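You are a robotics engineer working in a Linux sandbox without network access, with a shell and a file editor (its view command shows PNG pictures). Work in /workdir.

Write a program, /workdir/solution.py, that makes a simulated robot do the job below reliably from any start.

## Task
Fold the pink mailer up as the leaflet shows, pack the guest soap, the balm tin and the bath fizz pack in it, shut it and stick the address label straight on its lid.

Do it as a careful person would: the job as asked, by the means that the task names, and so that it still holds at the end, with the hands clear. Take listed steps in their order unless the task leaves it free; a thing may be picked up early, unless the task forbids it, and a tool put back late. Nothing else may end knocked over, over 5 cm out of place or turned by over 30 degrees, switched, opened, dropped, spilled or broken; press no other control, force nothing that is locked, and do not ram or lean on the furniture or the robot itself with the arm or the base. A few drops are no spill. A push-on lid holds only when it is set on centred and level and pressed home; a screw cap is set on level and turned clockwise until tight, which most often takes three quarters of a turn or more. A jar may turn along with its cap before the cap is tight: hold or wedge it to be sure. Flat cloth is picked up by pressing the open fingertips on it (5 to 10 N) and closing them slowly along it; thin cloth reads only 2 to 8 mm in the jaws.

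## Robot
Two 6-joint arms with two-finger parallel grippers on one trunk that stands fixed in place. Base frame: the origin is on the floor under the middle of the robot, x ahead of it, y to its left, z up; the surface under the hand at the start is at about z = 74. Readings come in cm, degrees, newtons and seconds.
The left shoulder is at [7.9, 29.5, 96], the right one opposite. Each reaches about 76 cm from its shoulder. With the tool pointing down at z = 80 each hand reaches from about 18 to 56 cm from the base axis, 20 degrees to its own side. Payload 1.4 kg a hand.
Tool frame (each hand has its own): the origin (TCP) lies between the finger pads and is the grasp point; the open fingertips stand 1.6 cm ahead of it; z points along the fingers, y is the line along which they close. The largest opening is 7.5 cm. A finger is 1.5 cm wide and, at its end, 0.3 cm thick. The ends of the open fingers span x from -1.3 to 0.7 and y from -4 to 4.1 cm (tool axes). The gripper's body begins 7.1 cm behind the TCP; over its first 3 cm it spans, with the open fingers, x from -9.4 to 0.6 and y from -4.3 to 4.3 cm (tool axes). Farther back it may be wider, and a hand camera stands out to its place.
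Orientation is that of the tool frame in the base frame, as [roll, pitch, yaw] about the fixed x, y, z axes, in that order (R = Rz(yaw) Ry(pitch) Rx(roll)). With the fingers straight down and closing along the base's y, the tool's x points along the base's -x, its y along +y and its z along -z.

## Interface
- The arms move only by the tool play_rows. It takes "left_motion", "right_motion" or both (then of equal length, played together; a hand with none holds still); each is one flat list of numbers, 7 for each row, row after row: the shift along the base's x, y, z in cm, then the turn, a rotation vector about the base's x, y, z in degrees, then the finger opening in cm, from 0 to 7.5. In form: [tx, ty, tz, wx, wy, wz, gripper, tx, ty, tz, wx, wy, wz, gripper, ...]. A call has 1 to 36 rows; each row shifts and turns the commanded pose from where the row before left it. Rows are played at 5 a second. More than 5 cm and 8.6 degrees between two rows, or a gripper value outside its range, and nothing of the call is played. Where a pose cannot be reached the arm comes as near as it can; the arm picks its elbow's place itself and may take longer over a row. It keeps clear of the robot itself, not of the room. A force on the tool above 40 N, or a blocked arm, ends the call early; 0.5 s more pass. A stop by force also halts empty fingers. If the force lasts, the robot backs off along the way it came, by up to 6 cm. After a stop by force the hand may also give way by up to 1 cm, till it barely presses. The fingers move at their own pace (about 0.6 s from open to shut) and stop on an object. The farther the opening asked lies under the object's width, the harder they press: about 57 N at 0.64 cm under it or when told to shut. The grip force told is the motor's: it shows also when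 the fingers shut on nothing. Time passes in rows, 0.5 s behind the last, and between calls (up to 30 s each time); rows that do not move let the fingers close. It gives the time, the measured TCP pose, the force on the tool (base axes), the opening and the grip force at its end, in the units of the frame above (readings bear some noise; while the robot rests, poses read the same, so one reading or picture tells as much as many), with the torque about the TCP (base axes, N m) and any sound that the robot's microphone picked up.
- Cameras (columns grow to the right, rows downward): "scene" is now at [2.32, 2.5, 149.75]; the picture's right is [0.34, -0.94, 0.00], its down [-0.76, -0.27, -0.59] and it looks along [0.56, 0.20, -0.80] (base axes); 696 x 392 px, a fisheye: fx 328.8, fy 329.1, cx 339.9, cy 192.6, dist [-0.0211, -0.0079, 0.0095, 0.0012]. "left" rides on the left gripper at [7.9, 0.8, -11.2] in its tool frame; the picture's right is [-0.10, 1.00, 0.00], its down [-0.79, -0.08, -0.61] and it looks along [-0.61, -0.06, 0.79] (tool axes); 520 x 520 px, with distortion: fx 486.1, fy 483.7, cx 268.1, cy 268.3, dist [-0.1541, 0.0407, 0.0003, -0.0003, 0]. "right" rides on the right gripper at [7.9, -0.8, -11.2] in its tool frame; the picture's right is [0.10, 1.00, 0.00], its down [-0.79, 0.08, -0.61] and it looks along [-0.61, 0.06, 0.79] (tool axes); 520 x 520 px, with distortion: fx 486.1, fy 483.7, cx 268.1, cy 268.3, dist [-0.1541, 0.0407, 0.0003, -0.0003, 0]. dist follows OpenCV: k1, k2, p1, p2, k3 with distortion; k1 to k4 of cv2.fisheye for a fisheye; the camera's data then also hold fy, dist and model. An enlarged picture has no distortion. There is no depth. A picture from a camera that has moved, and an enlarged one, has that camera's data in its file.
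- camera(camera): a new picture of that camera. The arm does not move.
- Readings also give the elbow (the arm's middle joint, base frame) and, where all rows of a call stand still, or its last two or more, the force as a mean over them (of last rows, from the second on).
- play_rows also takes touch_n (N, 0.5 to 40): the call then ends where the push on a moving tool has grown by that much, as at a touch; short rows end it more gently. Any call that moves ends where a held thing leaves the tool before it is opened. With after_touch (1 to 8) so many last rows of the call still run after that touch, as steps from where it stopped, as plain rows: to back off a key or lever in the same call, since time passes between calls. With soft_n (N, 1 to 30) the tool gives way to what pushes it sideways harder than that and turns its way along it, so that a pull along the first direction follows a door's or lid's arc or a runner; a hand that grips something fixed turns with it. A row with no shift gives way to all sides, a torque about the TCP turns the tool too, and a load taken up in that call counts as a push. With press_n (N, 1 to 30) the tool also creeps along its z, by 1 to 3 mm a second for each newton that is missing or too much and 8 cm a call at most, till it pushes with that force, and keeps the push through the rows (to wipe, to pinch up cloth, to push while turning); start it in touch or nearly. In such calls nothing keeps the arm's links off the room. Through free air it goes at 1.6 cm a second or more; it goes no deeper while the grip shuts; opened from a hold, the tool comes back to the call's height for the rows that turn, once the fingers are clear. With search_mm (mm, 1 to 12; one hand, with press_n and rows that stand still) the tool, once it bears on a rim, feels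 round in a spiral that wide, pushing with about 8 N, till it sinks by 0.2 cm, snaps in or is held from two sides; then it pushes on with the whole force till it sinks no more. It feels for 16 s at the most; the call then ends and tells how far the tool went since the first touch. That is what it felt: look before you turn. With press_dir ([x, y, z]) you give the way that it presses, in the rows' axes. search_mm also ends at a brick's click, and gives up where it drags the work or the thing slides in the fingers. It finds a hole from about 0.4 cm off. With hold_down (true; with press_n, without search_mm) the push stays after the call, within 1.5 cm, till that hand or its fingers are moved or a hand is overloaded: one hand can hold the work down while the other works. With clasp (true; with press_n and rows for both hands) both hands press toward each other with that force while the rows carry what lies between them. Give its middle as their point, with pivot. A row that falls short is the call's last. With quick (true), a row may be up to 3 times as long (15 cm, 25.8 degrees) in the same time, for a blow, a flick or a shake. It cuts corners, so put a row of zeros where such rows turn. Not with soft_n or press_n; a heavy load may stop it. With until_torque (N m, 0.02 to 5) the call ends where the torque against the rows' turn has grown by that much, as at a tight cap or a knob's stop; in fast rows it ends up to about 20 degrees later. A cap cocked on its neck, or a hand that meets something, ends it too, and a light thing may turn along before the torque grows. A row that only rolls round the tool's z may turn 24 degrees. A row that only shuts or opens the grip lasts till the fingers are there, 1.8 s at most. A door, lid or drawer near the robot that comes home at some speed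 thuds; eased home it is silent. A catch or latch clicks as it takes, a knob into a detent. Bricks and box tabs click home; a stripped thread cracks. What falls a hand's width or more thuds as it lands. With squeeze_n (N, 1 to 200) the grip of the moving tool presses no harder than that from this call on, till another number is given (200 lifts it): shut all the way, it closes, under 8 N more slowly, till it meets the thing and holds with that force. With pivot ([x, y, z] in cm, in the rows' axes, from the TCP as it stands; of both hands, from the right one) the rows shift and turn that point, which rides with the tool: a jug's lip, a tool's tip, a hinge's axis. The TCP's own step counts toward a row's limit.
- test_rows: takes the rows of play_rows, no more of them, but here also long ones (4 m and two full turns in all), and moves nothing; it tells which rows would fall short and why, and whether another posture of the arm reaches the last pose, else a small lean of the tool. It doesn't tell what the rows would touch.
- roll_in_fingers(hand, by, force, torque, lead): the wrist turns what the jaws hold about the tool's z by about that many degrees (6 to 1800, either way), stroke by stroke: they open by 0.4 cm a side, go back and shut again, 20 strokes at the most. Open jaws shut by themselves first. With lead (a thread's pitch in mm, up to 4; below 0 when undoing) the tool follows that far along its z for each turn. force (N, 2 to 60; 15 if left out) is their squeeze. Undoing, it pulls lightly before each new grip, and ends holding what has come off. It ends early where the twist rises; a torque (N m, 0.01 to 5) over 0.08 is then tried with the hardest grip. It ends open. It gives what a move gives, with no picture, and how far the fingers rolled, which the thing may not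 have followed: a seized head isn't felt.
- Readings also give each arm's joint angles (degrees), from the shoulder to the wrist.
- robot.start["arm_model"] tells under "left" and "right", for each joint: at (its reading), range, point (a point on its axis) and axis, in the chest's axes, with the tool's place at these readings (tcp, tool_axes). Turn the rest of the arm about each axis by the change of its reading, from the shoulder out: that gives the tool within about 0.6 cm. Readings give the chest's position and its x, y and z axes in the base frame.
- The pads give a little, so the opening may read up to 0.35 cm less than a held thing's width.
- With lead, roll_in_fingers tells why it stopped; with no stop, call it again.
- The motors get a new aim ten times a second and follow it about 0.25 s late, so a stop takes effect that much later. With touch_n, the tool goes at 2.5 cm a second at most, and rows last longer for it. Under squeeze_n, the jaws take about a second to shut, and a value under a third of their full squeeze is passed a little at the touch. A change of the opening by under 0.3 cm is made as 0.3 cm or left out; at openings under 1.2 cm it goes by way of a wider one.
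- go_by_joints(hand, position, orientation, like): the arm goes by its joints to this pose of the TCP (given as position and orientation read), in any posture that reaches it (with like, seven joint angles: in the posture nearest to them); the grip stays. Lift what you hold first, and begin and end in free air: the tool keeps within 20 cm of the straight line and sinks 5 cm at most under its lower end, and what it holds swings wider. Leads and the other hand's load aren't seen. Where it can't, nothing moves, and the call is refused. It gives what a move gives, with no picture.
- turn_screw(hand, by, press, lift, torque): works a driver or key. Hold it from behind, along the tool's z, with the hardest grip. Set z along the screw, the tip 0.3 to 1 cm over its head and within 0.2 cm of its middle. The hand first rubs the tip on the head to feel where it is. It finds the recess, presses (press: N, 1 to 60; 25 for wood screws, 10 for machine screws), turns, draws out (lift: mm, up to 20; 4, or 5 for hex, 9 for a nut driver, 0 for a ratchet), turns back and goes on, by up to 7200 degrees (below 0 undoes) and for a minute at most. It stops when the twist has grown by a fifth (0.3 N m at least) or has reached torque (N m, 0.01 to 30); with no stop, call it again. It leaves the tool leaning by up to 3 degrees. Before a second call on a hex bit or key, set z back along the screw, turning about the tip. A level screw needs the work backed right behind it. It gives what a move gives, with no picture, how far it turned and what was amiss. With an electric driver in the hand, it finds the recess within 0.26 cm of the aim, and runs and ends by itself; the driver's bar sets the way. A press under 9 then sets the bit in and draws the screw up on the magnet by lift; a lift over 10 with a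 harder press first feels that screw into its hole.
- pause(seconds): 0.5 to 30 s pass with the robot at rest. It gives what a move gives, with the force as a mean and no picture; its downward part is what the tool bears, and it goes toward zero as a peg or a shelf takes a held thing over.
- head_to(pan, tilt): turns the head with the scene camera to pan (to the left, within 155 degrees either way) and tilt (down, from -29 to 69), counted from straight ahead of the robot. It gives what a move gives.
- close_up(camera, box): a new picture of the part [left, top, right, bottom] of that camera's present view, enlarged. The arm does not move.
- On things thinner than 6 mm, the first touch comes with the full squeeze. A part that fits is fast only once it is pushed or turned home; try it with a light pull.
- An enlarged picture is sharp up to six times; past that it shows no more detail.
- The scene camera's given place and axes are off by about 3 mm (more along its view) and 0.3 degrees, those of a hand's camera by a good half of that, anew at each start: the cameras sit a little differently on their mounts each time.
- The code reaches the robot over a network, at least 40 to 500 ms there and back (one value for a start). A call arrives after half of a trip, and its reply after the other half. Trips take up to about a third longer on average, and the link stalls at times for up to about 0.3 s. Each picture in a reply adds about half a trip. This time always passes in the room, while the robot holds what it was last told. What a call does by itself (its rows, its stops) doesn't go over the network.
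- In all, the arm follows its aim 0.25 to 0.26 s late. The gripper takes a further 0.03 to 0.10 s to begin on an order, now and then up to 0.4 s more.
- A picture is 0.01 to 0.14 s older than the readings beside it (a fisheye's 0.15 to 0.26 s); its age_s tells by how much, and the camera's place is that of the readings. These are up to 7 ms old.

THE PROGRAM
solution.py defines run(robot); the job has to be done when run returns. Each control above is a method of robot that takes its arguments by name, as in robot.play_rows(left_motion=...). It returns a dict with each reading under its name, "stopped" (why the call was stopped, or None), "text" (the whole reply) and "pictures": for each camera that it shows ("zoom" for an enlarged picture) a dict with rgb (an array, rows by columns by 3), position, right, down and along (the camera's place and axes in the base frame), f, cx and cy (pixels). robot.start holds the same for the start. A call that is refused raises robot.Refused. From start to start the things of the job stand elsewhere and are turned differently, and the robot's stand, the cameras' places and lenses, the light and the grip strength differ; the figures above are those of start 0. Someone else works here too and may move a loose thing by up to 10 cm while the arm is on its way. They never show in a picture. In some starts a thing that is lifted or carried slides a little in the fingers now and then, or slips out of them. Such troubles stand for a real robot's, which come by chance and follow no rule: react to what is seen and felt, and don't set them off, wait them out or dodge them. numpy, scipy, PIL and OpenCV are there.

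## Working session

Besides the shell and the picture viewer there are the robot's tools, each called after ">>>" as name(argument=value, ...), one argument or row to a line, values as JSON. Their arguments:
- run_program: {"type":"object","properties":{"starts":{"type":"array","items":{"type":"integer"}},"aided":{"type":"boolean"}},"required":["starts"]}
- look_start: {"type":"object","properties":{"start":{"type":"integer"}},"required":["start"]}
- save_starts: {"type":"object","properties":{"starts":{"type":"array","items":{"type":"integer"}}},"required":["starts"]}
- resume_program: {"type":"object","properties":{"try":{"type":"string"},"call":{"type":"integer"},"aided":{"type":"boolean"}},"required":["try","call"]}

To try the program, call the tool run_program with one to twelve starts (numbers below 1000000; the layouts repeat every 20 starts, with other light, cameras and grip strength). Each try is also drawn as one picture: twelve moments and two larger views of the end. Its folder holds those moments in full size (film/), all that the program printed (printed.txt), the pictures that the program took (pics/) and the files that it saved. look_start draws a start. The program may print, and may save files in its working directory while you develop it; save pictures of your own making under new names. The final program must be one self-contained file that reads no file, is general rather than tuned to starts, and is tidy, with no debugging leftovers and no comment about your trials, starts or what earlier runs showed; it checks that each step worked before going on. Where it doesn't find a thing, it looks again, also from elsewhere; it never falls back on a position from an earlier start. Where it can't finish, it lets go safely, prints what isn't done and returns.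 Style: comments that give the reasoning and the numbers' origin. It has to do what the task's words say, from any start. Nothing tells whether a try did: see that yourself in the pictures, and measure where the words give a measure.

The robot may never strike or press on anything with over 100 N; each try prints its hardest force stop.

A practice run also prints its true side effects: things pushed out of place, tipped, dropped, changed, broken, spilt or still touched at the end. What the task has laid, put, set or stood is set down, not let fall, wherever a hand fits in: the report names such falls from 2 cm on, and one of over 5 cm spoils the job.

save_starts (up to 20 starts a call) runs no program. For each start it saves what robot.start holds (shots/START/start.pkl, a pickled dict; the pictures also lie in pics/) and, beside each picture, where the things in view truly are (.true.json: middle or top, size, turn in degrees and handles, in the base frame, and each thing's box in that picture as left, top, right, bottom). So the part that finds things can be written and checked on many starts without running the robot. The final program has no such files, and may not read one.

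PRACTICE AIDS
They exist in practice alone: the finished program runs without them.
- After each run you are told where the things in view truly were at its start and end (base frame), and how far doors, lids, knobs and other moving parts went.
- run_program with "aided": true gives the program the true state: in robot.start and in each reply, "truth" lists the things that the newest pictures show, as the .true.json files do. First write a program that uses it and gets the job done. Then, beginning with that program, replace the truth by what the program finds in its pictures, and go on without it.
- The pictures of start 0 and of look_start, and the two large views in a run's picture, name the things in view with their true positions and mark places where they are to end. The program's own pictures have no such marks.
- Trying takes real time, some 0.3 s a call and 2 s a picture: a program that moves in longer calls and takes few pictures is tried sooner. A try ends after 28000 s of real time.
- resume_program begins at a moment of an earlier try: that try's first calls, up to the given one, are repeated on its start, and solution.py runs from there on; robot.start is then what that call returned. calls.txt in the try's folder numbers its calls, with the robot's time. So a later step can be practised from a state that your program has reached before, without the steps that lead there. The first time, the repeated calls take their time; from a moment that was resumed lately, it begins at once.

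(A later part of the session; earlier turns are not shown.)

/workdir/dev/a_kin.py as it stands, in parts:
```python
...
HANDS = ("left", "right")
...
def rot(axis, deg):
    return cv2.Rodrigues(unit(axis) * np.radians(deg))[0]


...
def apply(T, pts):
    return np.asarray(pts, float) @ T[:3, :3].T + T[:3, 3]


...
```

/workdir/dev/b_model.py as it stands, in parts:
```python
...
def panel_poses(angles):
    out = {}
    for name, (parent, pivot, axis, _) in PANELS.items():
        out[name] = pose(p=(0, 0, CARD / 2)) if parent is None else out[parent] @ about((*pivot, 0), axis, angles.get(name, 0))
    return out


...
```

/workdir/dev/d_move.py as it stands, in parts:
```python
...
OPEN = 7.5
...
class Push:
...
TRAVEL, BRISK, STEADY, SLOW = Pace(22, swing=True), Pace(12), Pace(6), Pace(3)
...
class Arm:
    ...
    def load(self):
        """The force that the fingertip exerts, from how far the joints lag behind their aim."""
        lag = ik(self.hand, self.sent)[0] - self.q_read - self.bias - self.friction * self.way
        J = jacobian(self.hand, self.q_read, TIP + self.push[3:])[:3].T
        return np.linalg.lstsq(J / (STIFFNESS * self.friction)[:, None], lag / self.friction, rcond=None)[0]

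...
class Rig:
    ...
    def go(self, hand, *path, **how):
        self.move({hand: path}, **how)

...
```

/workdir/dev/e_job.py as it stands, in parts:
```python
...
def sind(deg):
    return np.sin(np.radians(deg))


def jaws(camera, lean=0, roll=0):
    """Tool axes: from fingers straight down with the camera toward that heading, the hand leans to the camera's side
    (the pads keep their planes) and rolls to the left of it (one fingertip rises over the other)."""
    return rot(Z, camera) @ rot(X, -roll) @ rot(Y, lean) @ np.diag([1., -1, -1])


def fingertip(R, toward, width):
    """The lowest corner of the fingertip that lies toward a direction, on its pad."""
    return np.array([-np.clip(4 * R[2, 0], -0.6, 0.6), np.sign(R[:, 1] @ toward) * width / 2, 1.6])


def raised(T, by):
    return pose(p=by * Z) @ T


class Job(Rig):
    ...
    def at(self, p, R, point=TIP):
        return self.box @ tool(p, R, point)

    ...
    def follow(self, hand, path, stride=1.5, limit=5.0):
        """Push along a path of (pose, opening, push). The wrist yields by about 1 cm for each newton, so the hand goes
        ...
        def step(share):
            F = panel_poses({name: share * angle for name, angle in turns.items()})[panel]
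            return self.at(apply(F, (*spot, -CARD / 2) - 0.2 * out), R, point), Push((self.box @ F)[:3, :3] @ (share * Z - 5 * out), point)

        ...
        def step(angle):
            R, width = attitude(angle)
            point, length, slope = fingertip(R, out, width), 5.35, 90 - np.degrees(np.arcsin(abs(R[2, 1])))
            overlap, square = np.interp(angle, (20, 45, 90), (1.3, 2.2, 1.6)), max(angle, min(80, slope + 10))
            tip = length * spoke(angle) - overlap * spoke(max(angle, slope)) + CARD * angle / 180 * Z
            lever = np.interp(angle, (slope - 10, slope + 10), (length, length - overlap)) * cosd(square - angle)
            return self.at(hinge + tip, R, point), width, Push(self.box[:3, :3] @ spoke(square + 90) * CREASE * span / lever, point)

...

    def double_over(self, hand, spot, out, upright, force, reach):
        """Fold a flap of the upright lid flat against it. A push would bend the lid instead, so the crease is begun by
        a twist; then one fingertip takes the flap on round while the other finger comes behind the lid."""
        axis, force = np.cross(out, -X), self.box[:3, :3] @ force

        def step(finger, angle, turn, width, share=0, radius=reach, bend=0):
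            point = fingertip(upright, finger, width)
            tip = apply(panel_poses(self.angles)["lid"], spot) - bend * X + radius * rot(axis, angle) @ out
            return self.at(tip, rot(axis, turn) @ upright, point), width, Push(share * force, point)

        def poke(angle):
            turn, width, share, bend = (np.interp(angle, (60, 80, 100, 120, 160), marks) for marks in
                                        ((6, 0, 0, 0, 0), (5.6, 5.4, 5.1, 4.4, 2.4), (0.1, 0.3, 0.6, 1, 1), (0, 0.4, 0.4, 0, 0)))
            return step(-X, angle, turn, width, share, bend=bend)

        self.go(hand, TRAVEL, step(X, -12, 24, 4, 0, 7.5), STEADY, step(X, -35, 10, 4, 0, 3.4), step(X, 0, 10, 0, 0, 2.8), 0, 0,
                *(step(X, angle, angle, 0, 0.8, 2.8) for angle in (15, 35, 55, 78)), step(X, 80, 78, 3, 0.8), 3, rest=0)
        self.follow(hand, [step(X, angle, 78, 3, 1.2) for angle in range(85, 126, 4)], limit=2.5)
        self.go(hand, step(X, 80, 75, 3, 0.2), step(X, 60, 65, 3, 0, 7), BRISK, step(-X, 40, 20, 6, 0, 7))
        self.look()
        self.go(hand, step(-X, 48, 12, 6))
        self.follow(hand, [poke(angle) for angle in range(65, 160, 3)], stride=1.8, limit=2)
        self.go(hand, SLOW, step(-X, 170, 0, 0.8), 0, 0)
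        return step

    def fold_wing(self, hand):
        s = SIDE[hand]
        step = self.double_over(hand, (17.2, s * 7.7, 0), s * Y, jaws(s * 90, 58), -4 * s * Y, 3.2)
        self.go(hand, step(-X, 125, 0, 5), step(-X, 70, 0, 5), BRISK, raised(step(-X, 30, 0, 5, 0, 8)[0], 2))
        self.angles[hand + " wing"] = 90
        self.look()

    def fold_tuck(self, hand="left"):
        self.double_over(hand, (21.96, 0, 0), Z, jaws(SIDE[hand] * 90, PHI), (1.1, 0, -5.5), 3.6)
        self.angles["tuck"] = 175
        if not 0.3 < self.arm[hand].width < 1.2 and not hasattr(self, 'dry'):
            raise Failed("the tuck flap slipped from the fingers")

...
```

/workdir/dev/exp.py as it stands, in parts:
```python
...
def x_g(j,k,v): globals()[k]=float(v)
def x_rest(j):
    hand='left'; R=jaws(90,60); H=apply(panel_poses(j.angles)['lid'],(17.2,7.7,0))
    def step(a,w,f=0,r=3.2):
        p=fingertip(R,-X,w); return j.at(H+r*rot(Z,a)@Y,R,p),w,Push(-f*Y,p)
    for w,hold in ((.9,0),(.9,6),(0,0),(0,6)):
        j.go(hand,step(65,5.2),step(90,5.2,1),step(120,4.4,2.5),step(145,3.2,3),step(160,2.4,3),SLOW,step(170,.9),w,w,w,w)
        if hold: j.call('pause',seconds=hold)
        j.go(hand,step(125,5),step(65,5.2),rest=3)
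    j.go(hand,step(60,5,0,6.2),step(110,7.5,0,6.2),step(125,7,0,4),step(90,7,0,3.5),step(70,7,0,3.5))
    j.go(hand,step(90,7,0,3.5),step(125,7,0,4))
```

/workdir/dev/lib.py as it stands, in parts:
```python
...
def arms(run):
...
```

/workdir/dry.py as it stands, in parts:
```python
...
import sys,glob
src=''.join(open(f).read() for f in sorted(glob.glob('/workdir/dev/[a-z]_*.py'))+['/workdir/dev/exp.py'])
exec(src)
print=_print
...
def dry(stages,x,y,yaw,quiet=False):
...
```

```bash
cd /workdir
python3 - <<'E'
s=open('dev/e_job.py').read()
s=s.replace("force, reach):","force, reach, end):").replace('''        self.follow(hand, [poke(angle) for angle in range(65, 160, 3)], stride=1.8, limit=2)
        self.go(hand, SLOW, step(-X, 170, 0, 0.8), 0, 0)
''','''        self.follow(hand, [poke(angle) for angle in range(65, 143, 3)], stride=1.5, limit=2)
        width = 4.5 * sind(end) + 0.38 if end < 170 else 0
        self.go(hand, SLOW, step(-X, end, 0, width, 0, 4.9 if end < 170 else 3.6), rest=20)
''').replace("Y, 3.2)","Y, 3.2, 147)").replace("-5.5), 3.6)","-5.5), 3.6, 172)")
open('dev/e_job.py','w').write(s)
E
./B "x_v fold_wing:right x_q leave:left x_park x_v fold_tuck x_v:zoom close" 079_start11/ck_hold_wall_left_-2_4.4_46.pkl
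```

```text
   route right 2.0 0.0
   route left 2.3 0.2
(40.2, -1, 3) x_v t=518 
   fold_wing:right t=547 card=-0.5[3, 16]@236
   x_q t=547 
   leave:left t=550 card=-0.9[3, 6]@249
   x_park t=556 
   x_v t=556 
   fold_tuck t=587 card=-1.8[6, 4]@261
   x_v:zoom t=587 
   close t=607 cmd trunk=3.2[12]@264 card=-1.0[2, 3]@262
resume at call 235
```

>>> resume_program(
  try="079_start11",
  call=235,
  aided=true,
)

```text
start 11: the program ran to its end; ended at 613 s after 51 calls; force stops 0; side effects: gift box lid is still touched; gift box flap is still touched; picture: runs/084_start11/film.png
truly, at the start (base frame, cm): pink mailer middle [33.3, 1.5, 74.1], turned -95.0 degrees; guest soap middle [45.3, 34.4, 75.9], turned -127.0 degrees; pink mailer inside top [33.7, 1.5, 74.3], turned -95.0 degrees; balm tin middle [51.6, 29.7, 75.8], turned -127.0 degrees; bath fizz pack middle [57.8, 25.0, 76.0], turned -127.0 degrees; address label middle [50.7, -42.9, 81.5], turned -78.0 degrees; pink mailer right outer wall middle [32.3, -9.9, 74.1], turned to -0.0 degrees (shut 90.0, open 0.0); pink mailer right wall top middle [32.1, -12.9, 74.1], turned to 0.0 degrees (shut 90.0, open 0.0); pink mailer right inner wall middle [31.8, -15.8, 74.1], turned to 0.0 degrees (shut 90.0, open 0.0); pink mailer right front ear middle [24.2, -8.7, 74.1], turned to -0.0 degrees (shut 90.0, open 0.0); pink mailer right back ear middle [40.5, -10.1, 74.1], turned to 0.0 degrees (shut 90.0, open 0.0); pink mailer front wall middle [25.1, 2.3, 74.1], turned to -0.0 degrees (shut 90.0, open 0.0); pink mailer back wall middle [41.6, 0.8, 74.1], turned to -0.0 degrees (shut 90.0, open 0.0); pink mailer right lid wing middle [49.0, -9.5, 74.1], turned to 0.0 degrees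 (shut 90.0, open 0.0); pink mailer lid middle [49.7, 0.1, 74.1], turned to -0.0 degrees (shut 90.0, open 0.0); pink mailer left outer wall middle [34.3, 13.0, 74.1], turned to -0.0 degrees (shut 90.0, open 0.0)
truly, at the end (base frame, cm): pink mailer middle [45.2, -3.8, 76.9], turned -90.0 degrees; guest soap middle [42.5, -9.1, 76.8], turned 179.0 degrees; balm tin middle [41.8, -3.6, 76.5], turned -119.0 degrees; bath fizz pack middle [43.2, 1.1, 77.5], turned -179.0 degrees; address label middle [50.7, -42.9, 81.5], turned -78.0 degrees; pink mailer tuck flap middle [41.5, -4.0, 91.8], turned to 124.8 degrees (shut 90.0, open 0.0); pink mailer lid middle [45.2, -4.0, 89.1], turned to 1.6 degrees (shut 90.0, open 0.0); pink mailer left lid wing middle [43.5, 3.8, 88.4], turned to 88.5 degrees (shut 90.0, open 0.0); pink mailer right lid wing middle [43.5, -12.3, 88.2], turned to 69.2 degrees (shut 90.0, open 0.0); pink mailer back wall middle [49.0, -3.9, 81.9], turned to 89.4 degrees (shut 90.0, open 0.0); pink mailer left wall top middle [42.8, 4.7, 81.8], turned to 81.3 degrees (shut 90.0, open 0.0); pink mailer right wall top middle [42.7, -12.4, 81.4], turned to 95.1 degrees (shut 90.0, open 0.0); pink mailer left inner wall middle [43.9, 4.3, 79.6], turned to 97.9 degrees (shut 90.0, open 0.0); pink mailer left outer wall middle [44.0, 5.1, 79.4], turned to 89.5 degrees (shut 90.0, open 0.0); pink mailer front wall middle [39.0, -3.7, 76.6], turned to 89.4 degrees (shut 90.0, open 0.0); pink mailer right inner wall middle [43.9, -11.9, 79.1], turned to 84.3 degrees (shut 90.0, open 0.0)
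truly, parts that move: pink mailer right outer wall turns from 90 (shut) to 0 (open) degrees: -0 at the start, -0 to 90.3 on the way, 89.5 at the end; pink mailer right wall top turns from 90 (shut) to 0 (open) degrees: 0 at the start, 0 to 96.5 on the way, 95.1 at the end; pink mailer right inner wall turns from 90 (shut) to 0 (open) degrees: 0 at the start, 0 to 97.4 on the way, 84.3 at the end; pink mailer right front ear turns from 90 (shut) to 0 (open) degrees: -0 at the start, -0 to 89.8 on the way, 89.5 at the end; pink mailer right back ear turns from 90 (shut) to 0 (open) degrees: 0 at the start, 0 to 0 on the way, 0 at the end; pink mailer front wall turns from 90 (shut) to 0 (open) degrees: -0 at the start, -0 to 89.5 on the way, 89.4 at the end; pink mailer back wall turns from 90 (shut) to 0 (open) degrees: -0 at the start, -0 to 91.5 on the way, 89.4 at the end; pink mailer right lid wing turns from 90 (shut) to 0 (open) degrees: 0 at the start, 0 to 145.1 on the way, 69.2 at the end
```

```bash
cd /workdir && ./L 10 5 300 58 '[BF]|[LR]([BF]e|[iot])|Lw'
```

```text
runs/084_start11
== x_v done: call 235 t 517.7
   route right 2.0 0.0
236 r[ 7.2 -10.6 12.1] e[ 4.4 -2.3 0.4] r[ 1 -1 68] f[-0.3 -2.1 3.3] w0.2/55 box[ 0.5 -0.4 0.2] 1/0 Rw=10
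237 r[ 3.3 -7.9 12.4] e[0.6 0.4 0.7] r[ 1 -1 0] f[-1.6 2.6 0.3] w3.1/2 box[ 0.5 -0.3 0.3] 1/1 Rw=79
238 r[ 3.3 -7.5 12.5] e[0.6 0.5 0.8] r[ 1 -1 0] f[-1.1 4.2 0.1] w3.1/2 box[ 0.5 -0.3 0.3] 1/1 Rw=85
239 r[ 3.2 -4.8 12.1] e[0.1 1.2 0.4] r[ 2 -1 1] f[ 3.5 3.6 -3.5] w3.1/0 box[ 0.5 -0.3 0.2] 1/1 Lid=-6 Rw=135
240 r[ 3.1 -4.3 11.9] e[-0.2 1.6 0.2] r[2 0 2] f[ 2.9 1.5 -2.4] w3.1/0 box[ 0.5 -0.3 0.2] 1/0 Lid=-6 Rw=138
241 r[ 1.5 -12.9 11.8] e[0.1 0.2 0.1] r[0 0 0] f[-0.9 -1.2 0.8] w6.0/0 box[ 0.5 -0.3 0.2] 1/0 Lid~-6 Rw=64
242 snap look 302 box[ 0.5 -0.3 0.2] 1/0 Lid~-6 Rw=64
243 r[ 4.1 -9.8 11.8] e[0. 0. 0.2] r[0 0 0] f[-0.2 -0.1 -0.1] w6.0/0 box[ 0.4 -0.4 0.2] 0/0 Rw=64
244 r[ 3.6 -9.1 11.9] e[ 0.2 -0.1 0.3] r[0 0 0] f[-0.1 0.9 -0.2] w5.4/0 box[ 0.4 -0.4 0.2] 0/0 Rw=77
245 r[ 2.8 -7.2 12. ] e[-0. 0.4 0.3] r[0 0 0] f[0.1 1.1 0.1] w5.2/0 box[ 0.4 -0.4 0.2] 0/0 Rw=112
246 r[ 3.1 -5.1 12.1] e[-0.6 0.9 0.5] r[1 0 1] f[0.7 1.3 0.8] w4.4/0 box[ 0.4 -0.4 0.2] 0/0 Lid=-3 Rw=137
247 r[ 3.7 -4.4 12.2] e[-0.7 0.8 0.5] r[2 1 1] f[ 0.9 1.3 -0.4] w3.4/0 box[ 0.4 -0.4 0.2] 0/0 Lid=-6 Rw=144
248 r[ 3.4 -3.7 11.3] e[-0.4 -0.1 -0.3] r[0 2 0] f[ 0.7 1.1 -1.3] w2.8/1 box[ 0.4 -0.3 0.2] 0/0 Rw=145
249 r[ 2.4 -14.4 13.5] e[-0. 0.2 -0.1] r[0 1 0] f[-0.2 -0.5 -0.1] w5.0/0 box[ 0.4 -0.3 0.2] 0/0 Rw=68
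250 snap look 310 box[ 0.4 -0.3 0.2] 0/0 Rw=68
== fold_wing_right done: call 250 t 548.2
== x_q done: call 250 t 548.2
== leave_left done: call 251 t 550.9
253 snap look 313 box[ 0.2 -0.6 0.1] 1/0 Rw=68
== x_park done: call 253 t 557.4
== x_v done: call 253 t 557.4
   route left 2.3 0.2
254 l[ 7.9 0.7 25.6] e[5.5 0.7 8.6] r[ 0 55 0] f[-3.3 2.7 4.7] w4.0/0 box[ 0.4 -0.4 0.1] 0/0 Rw=68
255 l[ 2.3 0. 17. ] e[-0.2 0. -0.1] r[0 0 0] f[ 2.7 -1.3 -4.9] w3.0/2 box[ 0.9 -0.2 0.1] -1/0 Lid=6 Rw=68 tuck flap=74
256 l[ 2.2 -0. 16.4] e[-0.2 -0. -0.3] r[0 0 0] f[ 3.8 -1.8 -7.2] w3.0/2 box[ 0.9 -0.2 0.1] -1/0 Lid=7 Rw=68 tuck flap=83
257 l[ 2.4 0.3 12.4] e[-0.3 0.3 -2.6] r[3 3 0] f[ 0.7 0.4 -4.3] w3.0/0 box[ 0.9 -0.2 0.1] -1/0 Rw=68 tuck flap=106
258 l[2.1 0.9 9.8] e[-0.9 0.9 -4.5] r[6 7 0] f[ 2.4 -1.2 -0.1] w3.0/0 box[ 0.9 -0.2 0.1] -1/0 Rw~68 tuck flap=64
259 l[ 1.3 0.2 21.9] e[-0.2 0.2 0.1] r[0 0 0] f[-0. -0. -0.1] w6.0/0 box[ 0.9 -0.2 0.1] -1/0 Rw=68 tuck flap=64
260 snap look 321 box[ 0.9 -0.2 0.1] -1/0 Rw=68 tuck flap=64
261 l[ 3.2 0.1 18.9] e[-0. 0.1 0. ] r[ 0 -1 0] f[-0.6 0.3 -0.1] w6.0/0 box[ 0.4 -0.4 0.1] 0/0 Rw=68 tuck flap=64
262 l[ 2.6 0. 18. ] e[0.1 0. 0. ] r[ 0 -1 0] f[-0.6 0.8 -0.2] w5.5/0 box[ 0.4 -0.4 0.1] 0/0 Rw=68 tuck flap=65
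263 l[ 2.3 0.1 16.6] e[0.3 0.1 0.1] r[ 0 -1 0] f[-0.4 0.6 -1.9] w5.2/0 box[ 0.4 -0.4 0.1] 0/0 Lid=8 Rw=68 tuck flap=78
264 l[ 1.8 0.3 14.5] e[-0.5 0.3 -0.7] r[1 1 0] f[ 1.3 -0.2 -3.9] w4.8/0 box[ 0.4 -0.4 0.1] 0/0 Rw=68 tuck flap=119
265 l[ 2.6 0.4 12.4] e[-0.8 0.4 -1.4] r[1 2 0] f[ 1.3 0.4 -3.1] w3.6/1 box[ 0.4 -0.4 0.1] 0/0 Rw=68 tuck flap=135
266 l[ 2.8 0.4 12.3] e[-0.8 0.4 -1.4] r[1 2 0] f[ 0.9 0.6 -1.6] w3.3/2 box[ 0.3 -0.3 0.1] -1/0 Lid=-3 Rw=68 tuck flap=139
267 l[ 5. 0.3 12.2] e[-0.4 0.3 -0.7] r[1 1 0] f[0.1 0. 1.2] w0.8/21 box[-0.2 -0.3 0.1] -1/0 Rw=68 tuck flap=172
== fold_tuck done: call 267 t 592.0
== x_v_zoom done: call 267 t 592.0
269 l[-0.1 -1.1 12.9] e[ 0. -1.1 2.4] r[-3 -2 -1] f[ 6.2 -4.3 -8.9] w0.9/51 box[ 1.9 -1.8 2.1] -3/20 Lid=28 Rw=68 tuck flap=172
271 l[-1.1 -1. 13.6] e[ 0.5 -1. 3.1] r[-3 -5 -1] f[ 2.5 -1.4 -6.6] w3.0/5 box[ 1.6 -1.8 2.7] -3/28 Lid=27 Rw=68 tuck flap=148
273 l[-1.2 -1.1 14.4] e[ 1.1 -1.1 5.8] r[ -6 -10 0] f[ 3.6 -3.3 -9.2] w3.1/9 box[ 1.6 -1.8 2.9] -3/29 Lid=28 Rw=68 tuck flap=160
275 l[-0.4 -1. 13.2] e[ 2.1 -1. 5. ] r[-5 -9 0] f[ 1.1 -2.4 -7.9] w3.4/5 box[ 1.8 -1.8 2.4] -3/24 Lid=27 Rw=68 tuck flap=141
277 l[-0.6 -0.6 10.8] e[ 2. -0.6 3. ] r[-3 -5 1] f[ 1.1 -2.8 -7.3] w4.0/2 box[-2.9 -1.1 0.2] -1/0 Lid=27 Rw=69 tuck flap=126
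279 l[-0. -1.3 11. ] e[ 2.9 -1.3 5.5] r[-5 -9 1] f[ 5.2 -7.1 -12.9] w4.1/8 box[-2.4 -1.5 0.2] 1/0 Lid=27 Rw=69 tuck flap=127
281 l[-0.4 -1.2 10.4] e[ 2.6 -1.2 4.8] r[-4 -8 1] f[ 5.2 -6.7 -18. ] w4.1/8 box[-2.4 -1.5 0.2] 1/0 Lid=28 Rw=69 tuck flap=127
283 l[-0.7 -1. 9.7] e[ 2.3 -1. 4.1] r[-4 -7 1] f[ 5.3 -6.5 -23.1] w4.1/8 box[-2.4 -1.5 0.2] 1/0 Lid=28 Rw=69 tuck flap=126
285 l[-2.9 -0.5 15.3] e[-0.3 1. -1.7] r[2 1 0] f[-2.1 1.2 2.5] w4.0/5 box[-0.5 -0.4 2.9] -1/28 Rw=69 tuck flap=125
286 snap look 348 box[-0.5 -0.4 2.9] -1/28 Rw=69 tuck flap=125
== close done: call 286 t 612.2
```

View /workdir/pics/m.png

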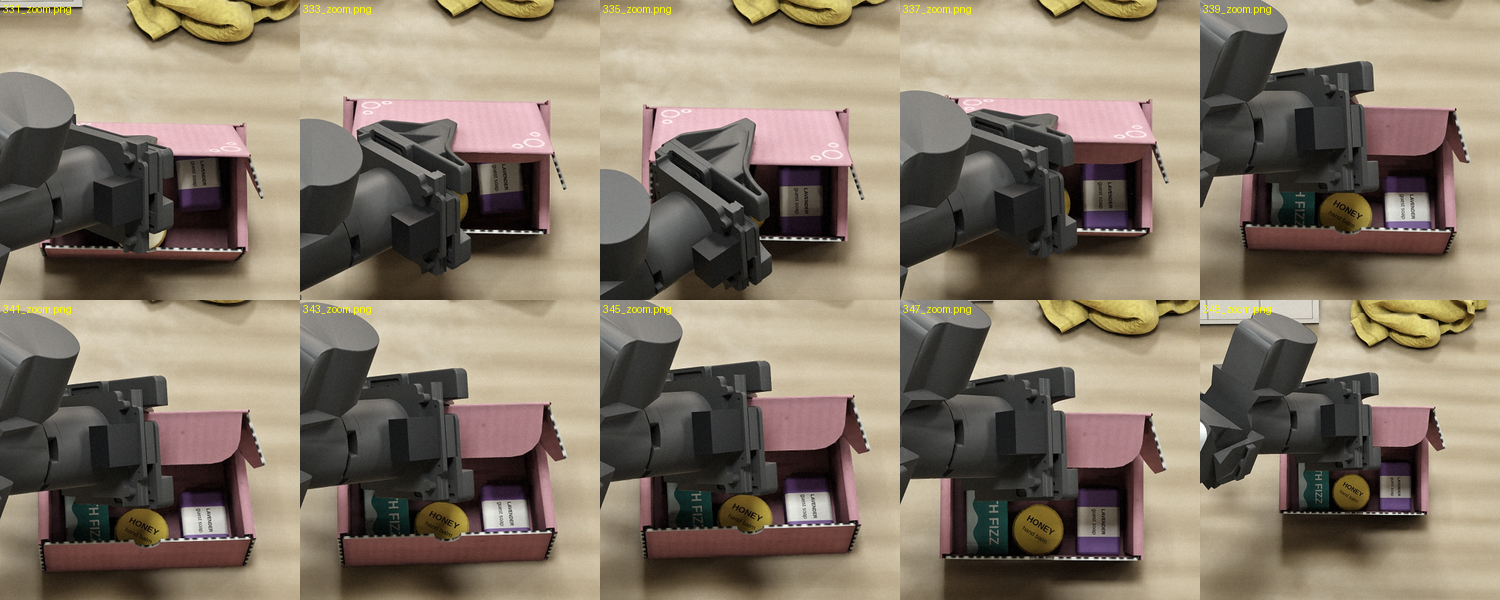

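```bash
cd /workdir && python3 - <<'E'
s=open('dev/exp.py').read()
s=s[:s.index("def x_rest")]+'''def x_rest(j):
    hand='left'; R=jaws(90,58); H=apply(panel_poses(j.angles)['lid'],(17.2,7.7,0))
    def step(fi,a,t,w,f=0,r=3.2):
        p=fingertip(R,fi,w); return j.at(H+r*rot(Z,a)@Y,rot(Z,t)@R,p),w,Push(-4*f*Y,p)
    j.go(hand, TRAVEL, step(X, -12, 24, 4, 0, 7.5), STEADY, step(X, -35, 10, 4, 0, 3.4), step(X, 0, 10, 0, 0, 2.8), 0, 0,
                *(step(X, angle, angle, 0, 0.3, 2.8) for angle in (15, 35, 55, 78)), step(X, 80, 78, 3, 0.8), 3, rest=0)
    j.go(hand,step(X,20,40,3))
    j.go(hand,step(X,80,78,3,.8),rest=25)
    j.go(hand,step(X,20,40,3))
    j.go(hand,step(X,80,78,3,.8),step(X,110,78,3,1))
    j.go(hand,step(X,70,70,3.5),step(X,35,50,3.5))
    j.go(hand,step(X,80,78,3,.6),step(X,110,78,3,1),rest=25)
    j.go(hand,step(X,70,70,3.5),step(X,35,50,3.5))
    j.go(hand,step(X,50,50,3.5,0,7),step(-X,40,20,6,0,7),step(-X,48,12,6))
    for hold,r in ((1,3.2),(22,3.2),(22,4.9)):
        j.go(hand,step(-X,65,0,5.4),step(-X,90,0,5.2,.4),step(-X,120,0,4.4,.8),step(-X,140,0,3.3,1),step(-X,147,0,2.8,.7*(r<4),r),rest=hold)
        if r>4: j.go(hand,step(-X,125,0,5))
        j.go(hand,step(-X,125,0,5),step(-X,55,0,5.4))
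'''
open('dev/exp.py','w').write(s)
E
./B "x_v x_rest" 077_start11/ck_hold_wall_right_-1_4.4_40.pkl
```

```text
(40.2, -1, 3) x_v t=478 
   x_rest t=542 hands=2.4[6, 11]@214 cmd hands=0.7[5, 11]@212 card=-0.4[2, 10]@207
resume at call 206
```

>>> resume_program(
  try="077_start11",
  call=206,
  aided=true,
)

```text
start 11: the program ran to its end; ended at 541 s after 17 calls; force stops 0; side effects: gift box left dust is still touched; gift box right side is still touched; gift box right inner is still touched; picture: runs/085_start11/film.png
truly, at the start (base frame, cm): pink mailer middle [33.3, 1.5, 74.1], turned -95.0 degrees; guest soap middle [45.3, 34.4, 75.9], turned -127.0 degrees; pink mailer inside top [33.7, 1.5, 74.3], turned -95.0 degrees; balm tin middle [51.6, 29.7, 75.8], turned -127.0 degrees; bath fizz pack middle [57.8, 25.0, 76.0], turned -127.0 degrees; address label middle [50.7, -42.9, 81.5], turned -78.0 degrees; pink mailer right outer wall middle [32.3, -9.9, 74.1], turned to -0.0 degrees (shut 90.0, open 0.0); pink mailer right wall top middle [32.1, -12.9, 74.1], turned to 0.0 degrees (shut 90.0, open 0.0); pink mailer right inner wall middle [31.8, -15.8, 74.1], turned to 0.0 degrees (shut 90.0, open 0.0); pink mailer right front ear middle [24.2, -8.7, 74.1], turned to -0.0 degrees (shut 90.0, open 0.0); pink mailer right back ear middle [40.5, -10.1, 74.1], turned to 0.0 degrees (shut 90.0, open 0.0); pink mailer front wall middle [25.1, 2.3, 74.1], turned to -0.0 degrees (shut 90.0, open 0.0); pink mailer back wall middle [41.6, 0.8, 74.1], turned to -0.0 degrees (shut 90.0, open 0.0); pink mailer right lid wing middle [49.0, -9.5, 74.1], turned to 0.0 degrees (shut 90.0, open 0.0); pink mailer lid middle [49.7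, 0.1, 74.1], turned to -0.0 degrees (shut 90.0, open 0.0); pink mailer left outer wall middle [34.3, 13.0, 74.1], turned to -0.0 degrees (shut 90.0, open 0.0)
truly, at the end (base frame, cm): pink mailer middle [40.5, -3.6, 74.1], turned -93.0 degrees; guest soap middle [42.2, -9.0, 75.4], turned -176.0 degrees; pink mailer inside top [40.9, -3.6, 74.3], turned -93.0 degrees; balm tin middle [38.0, -3.5, 75.3], turned -124.0 degrees; bath fizz pack middle [41.6, 1.4, 75.5], turned 173.0 degrees; pink mailer right front ear middle [36.9, -11.9, 76.7], turned to 89.6 degrees (shut 90.0, open 0.0); pink mailer right inner wall middle [40.1, -11.7, 76.9], turned to 97.1 degrees (shut 90.0, open 0.0); pink mailer right outer wall middle [40.1, -12.4, 76.8], turned to 90.0 degrees (shut 90.0, open 0.0); pink mailer left lid wing middle [45.0, 5.0, 85.1], turned to 55.6 degrees (shut 90.0, open 0.0); pink mailer right wall top middle [40.1, -12.0, 79.5], turned to 83.4 degrees (shut 90.0, open 0.0); pink mailer left wall top middle [40.9, 4.9, 79.5], turned to 80.6 degrees (shut 90.0, open 0.0); pink mailer front wall middle [34.8, -3.3, 76.8], turned to 89.5 degrees (shut 90.0, open 0.0); pink mailer right lid wing middle [45.7, -13.5, 85.1], turned to 0.0 degrees (shut 90.0, open 0.0); pink mailer left outer wall middle [40.9, 5.3, 76.8], turned to 89.5 degrees (shut 90.0, open 0.0); pink mailer left inner wall middle [40.9, 4.6, 77.0], turned to 98.5 degrees (shut 90.0, open 0.0); pink mailer lid middle [46.2, -3.8, 84.9], turned to -0.0 degrees (shut 90.0, open 0.0)
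truly, parts that move: pink mailer right outer wall turns from 90 (shut) to 0 (open) degrees: -0 at the start, -0 to 90.4 on the way, 90 at the end; pink mailer right wall top turns from 90 (shut) to 0 (open) degrees: 0 at the start, 0 to 83.6 on the way, 83.4 at the end; pink mailer right inner wall turns from 90 (shut) to 0 (open) degrees: 0 at the start, 0 to 97.3 on the way, 97.1 at the end; pink mailer right front ear turns from 90 (shut) to 0 (open) degrees: -0 at the start, -0 to 89.6 on the way, 89.6 at the end; pink mailer right back ear turns from 90 (shut) to 0 (open) degrees: 0 at the start, 0 to 0 on the way, 0 at the end; pink mailer front wall turns from 90 (shut) to 0 (open) degrees: -0 at the start, -0 to 89.5 on the way, 89.5 at the end; pink mailer back wall turns from 90 (shut) to 0 (open) degrees: -0 at the start, -0 to 89.4 on the way, 89.4 at the end; pink mailer right lid wing turns from 90 (shut) to 0 (open) degrees: 0 at the start, 0 to 0 on the way, 0 at the end
```

```bash
cd /workdir && ./L 1 1 300 48 '[BF]|[LR]([BF]e|[iot])' | sed -E 's/ box.*[0-9]\/[0-9]+ / /'
```

```text
runs/085_start11
== x_v done: call 206 t 477.8
207 l[ 7.1 13.7 11.8] e[4.4 5.5 0.1] r[ 0 -1 -57] f[-2.2 0.6 2.4] w4.0/0 box[ 0.4 -0.4 0.1] 0/0
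208 l[ 3.1 8.1 12.1] e[ 0.4 -0.1 0.4] r[-1 -1 0] f[-1. -3. -0.6] w3.1/1 Lw=79
209 l[ 4.8 10.7 11.6] e[ 0. 0. -0.1] r[0 0 0] f[-2.1 1.5 1.1] w3.0/0 Lw=38
210 l[ 2.7 8.2 11.5] e[-0. -0.1 -0.2] r[-1 0 0] f[-1.2 -2.5 0.5] w3.1/1 Lw=79 Lid=4
211 l[ 4.7 10.7 11.6] e[-0.1 -0.1 -0. ] r[0 0 0] f[-2.2 1.8 1.5] w3.0/0 Lw=45
212 l[ 2.7 6. 11.7] e[-0.1 -0.6 0.1] r[-1 0 0] f[ 1.9 -3.7 -2.1] w3.0/1 Lw=127 Lid=-4
213 l[ 4.1 10.3 11.7] e[ 0.1 -0.1 0. ] r[ 0 -1 0] f[-0.8 0.5 -0. ] w3.5/0 Lw=64
214 l[ 2.6 4.7 12.4] e[-0.3 -1.9 0.8] r[-3 -1 -2] f[ 4.2 -3. -3.7] w2.9/0 Lw=67
215 l[ 3.7 10.2 11.3] e[-0.3 -0.1 -0.4] r[0 0 0] f[-1.3 1.4 1.4] w3.5/0 Lw=36
216 l[ 3.5 9.9 11.6] e[ 0.1 0. -0.1] r[ 0 -1 0] f[-1. 0.9 0.4] w6.0/0 Lw=67
217 l[ 3.6 4.5 11.8] e[-0.5 -0.5 0.2] r[-1 0 -1] f[ 0. -0.7 0.6] w2.8/0 Lw=146
218 l[ 2.5 9.2 11.5] e[-0.7 -0.3 -0.2] r[-1 2 0] f[ 0.5 0.9 -0.4] w5.4/0 Lw=62 Lid=-4
219 l[ 3.9 5.7 11.7] e[-0.2 0.7 0.1] r[0 2 2] f[ 0.7 -6.1 -2.4] w4.4/53 Lw=84 Lid=-3
220 l[ 3.1 9.5 11.1] e[-0.1 -0. -0.6] r[0 0 0] f[-0.5 0.9 0.7] w5.4/0 Lw=62
221 l[ 3.6 3.5 11.7] e[ 0.4 -0.1 0. ] r[-1 -1 0] f[-0.8 0.6 -0.5] w2.9/1 Lw=58
222 l[ 3.2 5.7 11.8] e[-0. -0.2 0.1] r[-1 -1 0] f[-0.4 0.8 -0.2] w5.0/0 Lw=54
223 l[ 3. 9.5 11.2] e[-0.2 -0.1 -0.5] r[0 0 0] f[-0.2 0.8 0.6] w5.3/0 Lw=56
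== x_rest done: call 223 t 540.8
```

```bash
cd /workdir && python3 - <<'E'
s=open('dev/e_job.py').read()
s=s.replace('''        self.follow(hand, [step(X, angle, 78, 3, 1.2) for angle in range(85, 126, 4)], limit=2.5)
        self.go(hand, step(X, 80, 75, 3, 0.2), step(X, 60, 65, 3, 0, 7), BRISK, step(-X, 40, 20, 6, 0, 7))
''','''        self.follow(hand, [step(X, angle, 78, 3, 0.9, 3) for angle in range(90, 111, 4)], limit=2.5)
        self.go(hand, *[3] * 12, step(X, 70, 70, 3, 0, 3), step(X, 50, 60, 3, 0, 7), BRISK, step(-X, 40, 20, 6, 0, 7))
''').replace("step(X, 80, 78, 3, 0.8), 3, rest=0)","step(X, 80, 78, 3, 0.8, 3), 3, rest=0)").replace("angle, angle, 0, 0.8, 2.8","angle, angle, 0, 1.2 * out[2], 2.8")
s=s.replace("-4 * s * Y, 3.2","-3.2 * s * Y, 3.2").replace("(1.1, 0, -5.5), 3.6","(0.9, 0, -4.5), 3.6")
s=s.replace('''        self.go(hand, step(-X, 125, 0, 5), step(-X, 70, 0, 5), BRISK, raised(step(-X, 30, 0, 5, 0, 8)[0], 2))
''','''        self.go(hand, step(-X, 125, 0, OPEN, 0, 7.3), OPEN, BRISK, step(-X, 55, 0, OPEN, 0, 7.3))
''')
open('dev/e_job.py','w').write(s)
s=open('dev/exp.py').read(); open('dev/exp.py','w').write(s[:s.index("def x_rest")])
E
sed -i 's/| cut -c1-230/| sed -E "s\/ r\\[[-0-9 ]+\\] f\/ f\/; \/== x_[vq]\/d" | cut -c1-230/' L
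./B "x_v fold_wing:right x_q leave:left x_park x_v fold_tuck x_v:zoom close" 079_start11/ck_hold_wall_left_-2_4.4_46.pkl | grep -v x_
```

```text
   route right 2.0 0.0
   route left 2.3 0.2
   fold_wing:right t=548 card=-0.5[3, 16]@236
   leave:left t=550 card=-0.9[3, 6]@248
   fold_tuck t=589 card=-1.8[6, 4]@260
   close t=610 cmd trunk=3.2[12]@263 card=-1.0[2, 3]@261
resume at call 235
```

>>> resume_program(
  try="079_start11",
  call=235,
  aided=true,
)

```text
start 11: the program ran to its end; ended at 544 s after 15 calls; force stops 0; side effects: gift box lid is still touched; gift box right dust is still touched; gift box left side is still touched; gift box left inner is still touched; picture: runs/086_start11/film.png
truly, at the start (base frame, cm): pink mailer middle [33.3, 1.5, 74.1], turned -95.0 degrees; guest soap middle [45.3, 34.4, 75.9], turned -127.0 degrees; pink mailer inside top [33.7, 1.5, 74.3], turned -95.0 degrees; balm tin middle [51.6, 29.7, 75.8], turned -127.0 degrees; bath fizz pack middle [57.8, 25.0, 76.0], turned -127.0 degrees; address label middle [50.7, -42.9, 81.5], turned -78.0 degrees; pink mailer right outer wall middle [32.3, -9.9, 74.1], turned to -0.0 degrees (shut 90.0, open 0.0); pink mailer right wall top middle [32.1, -12.9, 74.1], turned to 0.0 degrees (shut 90.0, open 0.0); pink mailer right inner wall middle [31.8, -15.8, 74.1], turned to 0.0 degrees (shut 90.0, open 0.0); pink mailer right front ear middle [24.2, -8.7, 74.1], turned to -0.0 degrees (shut 90.0, open 0.0); pink mailer right back ear middle [40.5, -10.1, 74.1], turned to 0.0 degrees (shut 90.0, open 0.0); pink mailer front wall middle [25.1, 2.3, 74.1], turned to -0.0 degrees (shut 90.0, open 0.0); pink mailer back wall middle [41.6, 0.8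, 74.1], turned to -0.0 degrees (shut 90.0, open 0.0); pink mailer right lid wing middle [49.0, -9.5, 74.1], turned to 0.0 degrees (shut 90.0, open 0.0); pink mailer lid middle [49.7, 0.1, 74.1], turned to -0.0 degrees (shut 90.0, open 0.0); pink mailer left outer wall middle [34.3, 13.0, 74.1], turned to -0.0 degrees (shut 90.0, open 0.0)
truly, at the end (base frame, cm): pink mailer middle [45.9, -3.9, 74.2], turned -89.0 degrees; guest soap middle [48.1, -9.0, 75.5], turned -173.0 degrees; pink mailer inside top [46.3, -3.9, 74.4], turned -89.0 degrees; balm tin middle [43.4, -4.0, 75.4], turned -120.0 degrees; bath fizz pack middle [46.6, 1.2, 75.5], turned 176.0 degrees; pink mailer left front ear middle [42.5, 4.6, 76.7], turned to 89.5 degrees (shut 90.0, open 0.0); pink mailer right lid wing middle [50.8, -10.0, 85.2], turned to 135.9 degrees (shut 90.0, open 0.0); pink mailer left wall top middle [45.7, 4.7, 79.5], turned to 81.3 degrees (shut 90.0, open 0.0); pink mailer left inner wall middle [45.7, 4.3, 77.0], turned to 99.1 degrees (shut 90.0, open 0.0); pink mailer left outer wall middle [45.7, 5.0, 76.8], turned to 89.6 degrees (shut 90.0, open 0.0); pink mailer lid middle [52.0, -3.7, 85.0], turned to -3.0 degrees (shut 90.0, open 0.0); pink mailer tuck flap middle [52.4, -3.6, 92.7], turned to 1.4 degrees (shut 90.0, open 0.0); pink mailer front wall middle [40.3, -4.0, 76.8], turned to 89.5 degrees (shut 90.0, open 0.0); pink mailer right wall top middle [46.1, -12.4, 79.6], turned to 82.8 degrees (shut 90.0, open 0.0); pink mailer left lid wing middle [49.9, 4.0, 85.2], turned to 88.5 degrees (shut 90.0, open 0.0); pink mailer right inner wall middle [46.1, -12.0, 77.0], turned to 96.4 degrees (shut 90.0, open 0.0)
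truly, parts that move: pink mailer right outer wall turns from 90 (shut) to 0 (open) degrees: -0 at the start, -0 to 89.5 on the way, 89.5 at the end; pink mailer right wall top turns from 90 (shut) to 0 (open) degrees: 0 at the start, 0 to 82.8 on the way, 82.8 at the end; pink mailer right inner wall turns from 90 (shut) to 0 (open) degrees: 0 at the start, 0 to 96.4 on the way, 96.4 at the end; pink mailer right front ear turns from 90 (shut) to 0 (open) degrees: -0 at the start, -0 to 89.5 on the way, 89.5 at the end; pink mailer right back ear turns from 90 (shut) to 0 (open) degrees: 0 at the start, 0 to 0 on the way, 0 at the end; pink mailer front wall turns from 90 (shut) to 0 (open) degrees: -0 at the start, -0 to 89.5 on the way, 89.5 at the end; pink mailer back wall turns from 90 (shut) to 0 (open) degrees: -0 at the start, -0 to 90 on the way, 90 at the end; pink mailer right lid wing turns from 90 (shut) to 0 (open) degrees: 0 at the start, 0 to 135.9 on the way, 135.9 at the end
```

```bash
cd /workdir && ./L 10 5 300 58 '[BF]|[LR]([BF]e|[iot])|Lw'
```

```text
runs/086_start11
   route right 2.0 0.0
236 r[ 7.2 -10.6 12.1] e[ 4.3 -2.3 0.4] f[-0.1 -2. 3.2] w0.2/55 box[ 0.5 -0.3 0.2] 1/0 Rw=10
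237 r[ 3.2 -8.1 11.9] e[0.3 0.1 0.3] f[-1.4 2.2 0.8] w3.1/1 box[ 0.4 -0.3 0.2] 1/0 Rw=78
238 r[ 3.3 -7.9 12.1] e[ 0.4 -0.2 0.4] f[-1.6 3.1 0.8] w3.1/1 box[ 0.4 -0.3 0.3] 1/1 Rw=80
239 r[ 3.7 -7.2 12.2] e[ 0.6 -0.5 0.6] f[ 0.8 4.4 -1.9] w3.1/2 box[ 0.5 -0.3 0.3] 1/1 Rw=96
240 r[ 3.6 -6.9 12.2] e[ 0.6 -0.3 0.6] f[-0. 4.4 -1. ] w3.1/2 box[ 0.5 -0.3 0.3] 1/1 Rw=107
241 r[ 1.7 -12.9 11.9] e[0.3 0.2 0.2] f[-0.9 -1.1 0.5] w6.0/0 box[ 0.5 -0.3 0.2] 1/0 Rw=60
242 snap look 302 box[ 0.5 -0.3 0.2] 1/0 Rw=60
243 r[ 3.6 -9.8 12. ] e[0.2 0. 0.3] f[-0.6 -0.3 -0.1] w6.0/0 box[ 0.4 -0.4 0.2] 0/0 Rw=61
244 r[ 3.3 -9.3 12. ] e[ 0.5 -0.2 0.3] f[-0.1 1.1 -0.3] w5.4/0 box[ 0.4 -0.4 0.2] 0/0 Rw=74
245 r[ 2.3 -7.5 11.9] e[0.1 0.1 0.3] f[ 0.2 1.7 -0.2] w5.2/0 box[ 0.4 -0.4 0.2] 0/0 Rw=105
246 r[ 2.4 -5.1 12.1] e[-0.6 1.1 0.5] f[0.9 0.1 1.7] w4.5/0 box[ 0.4 -0.4 0.2] 0/0 Lid=-5 Rw=118
   !! 247 ['stopped in row 1 (right hand): the held thing left the tool; the commanded pose is now the measured one']
247 r[ 3. -4.5 12.3] e[-0.7 0.7 0.6] f[ 1.4 1.4 -1.1] w3.4/0 box[ 0.5 -0.4 0.2] 0/0 Lid=-3 Rw=136
, line 553, in play
    raise Failed("a move ended early: " + str(reply["stopped"] or short and short[2]))
<run_path>.Failed: a move ended early: stopped in row 1 (right hand): the held thing left the tool; the commanded pose is now the measured one

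250 snap fail 310 box[ 0.5 -0.4 0.2] 0/0 Lid=-3 Rw=136
```

View /workdir/pics/m.png

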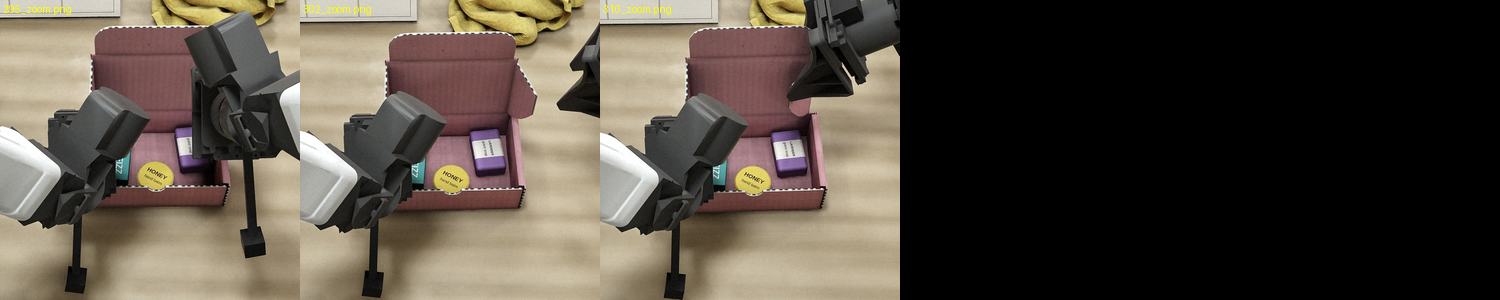

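```bash
cd /workdir && cat > /tmp/t.py <<'E'
import sys
sys.argv=['x']; exec(open('/workdir/dry.py').read().split("if __name__")[0])
f=open('runs/086_start11/arms.pkl','rb')
try:
    while 1:
        n,a,b=pickle.load(f)
        if n>243: print(n,[(a[h]['read'][:3,3],a[h]['sent'][:3,3]) for h in HANDS])
except EOFError: pass
E
python3 /tmp/t.py; tail -5 runs/086_start11/calls.txt | cut -c1-300; grep -h "stopped in" runs/*/log.txt | cut -c1-200 | sort | uniq | tail
```

```text
244 [(array([41.58,  3.59, 78.72]), array([36.4 ,  6.95, 73.44])), (array([ 51.78, -13.9 ,  87.34]), array([ 51.15, -13.1 ,  86.71]))]
245 [(array([41.58,  3.6 , 78.72]), array([36.4 ,  6.95, 73.44])), (array([ 50.73, -11.97,  87.26]), array([ 50.32, -10.94,  86.94]))]
246 [(array([41.58,  3.6 , 78.72]), array([36.4 ,  6.95, 73.44])), (array([50.53, -9.52, 87.36]), array([51.53, -9.1 , 86.99]))]
247 [(array([41.93,  3.55, 79.18]), array([36.4 ,  6.95, 73.44])), (array([50.66, -8.98, 87.49]), array([51.85, -8.56, 86.82]))]
246 540.8 s play_rows
247 542.4 s play_rows
248 543.1 s go_by_joints
249 543.9 s go_by_joints
250 544.0 s close_up
   !! 46 ['stops so far: 1, the hardest at 51 N', 'stopped in row 33 (right hand): the force on the tool passed its limit at 51 N (the readings are from after the stop); the commanded pose is now the 
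   !! 51 ['stops so far: 1, the hardest at 40 N', 'stopped in row 12 (right hand): the force on the tool passed its limit at 40 N (the readings are from after the stop); the commanded pose is now the 
   !! 74 ['stops so far: 1, the hardest at 41 N', 'stopped in row 2 (right hand): the force on the tool passed its limit at 41 N (the readings are from after the stop) (hand on the other arm); the com
<run_path>.Failed: a move ended early: stopped in row 1 (left hand): the force on the tool passed its limit at 40 N (the readings are from after the stop); the commanded pose is now the measured one
<run_path>.Failed: a move ended early: stopped in row 1 (right hand): the held thing left the tool; the commanded pose is now the measured one
<run_path>.Failed: a move ended early: stopped in row 10 (right hand): the force on the tool passed its limit at 40 N (the readings are from after the stop); the commanded pose is now the measured one
<run_path>.Failed: a move ended early: stopped in row 4 (right hand): the force on the tool passed its limit at 40 N (the readings are from after the stop); the commanded pose is now the measured one
<run_path>.Failed: a move was stopped: stopped in row 12 (right hand): the force on the tool passed its limit at 40 N (the readings are from after the stop); the commanded pose is now the measured one
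<run_path>.Failed: a move was stopped: stopped in row 2 (right hand): the force on the tool passed its limit at 41 N (the readings are from after the stop) (hand on the other arm); the commanded pose 
<run_path>.Failed: a move was stopped: stopped in row 33 (right hand): the force on the tool passed its limit at 51 N (the readings are from after the stop); the commanded pose is now the measured one
```

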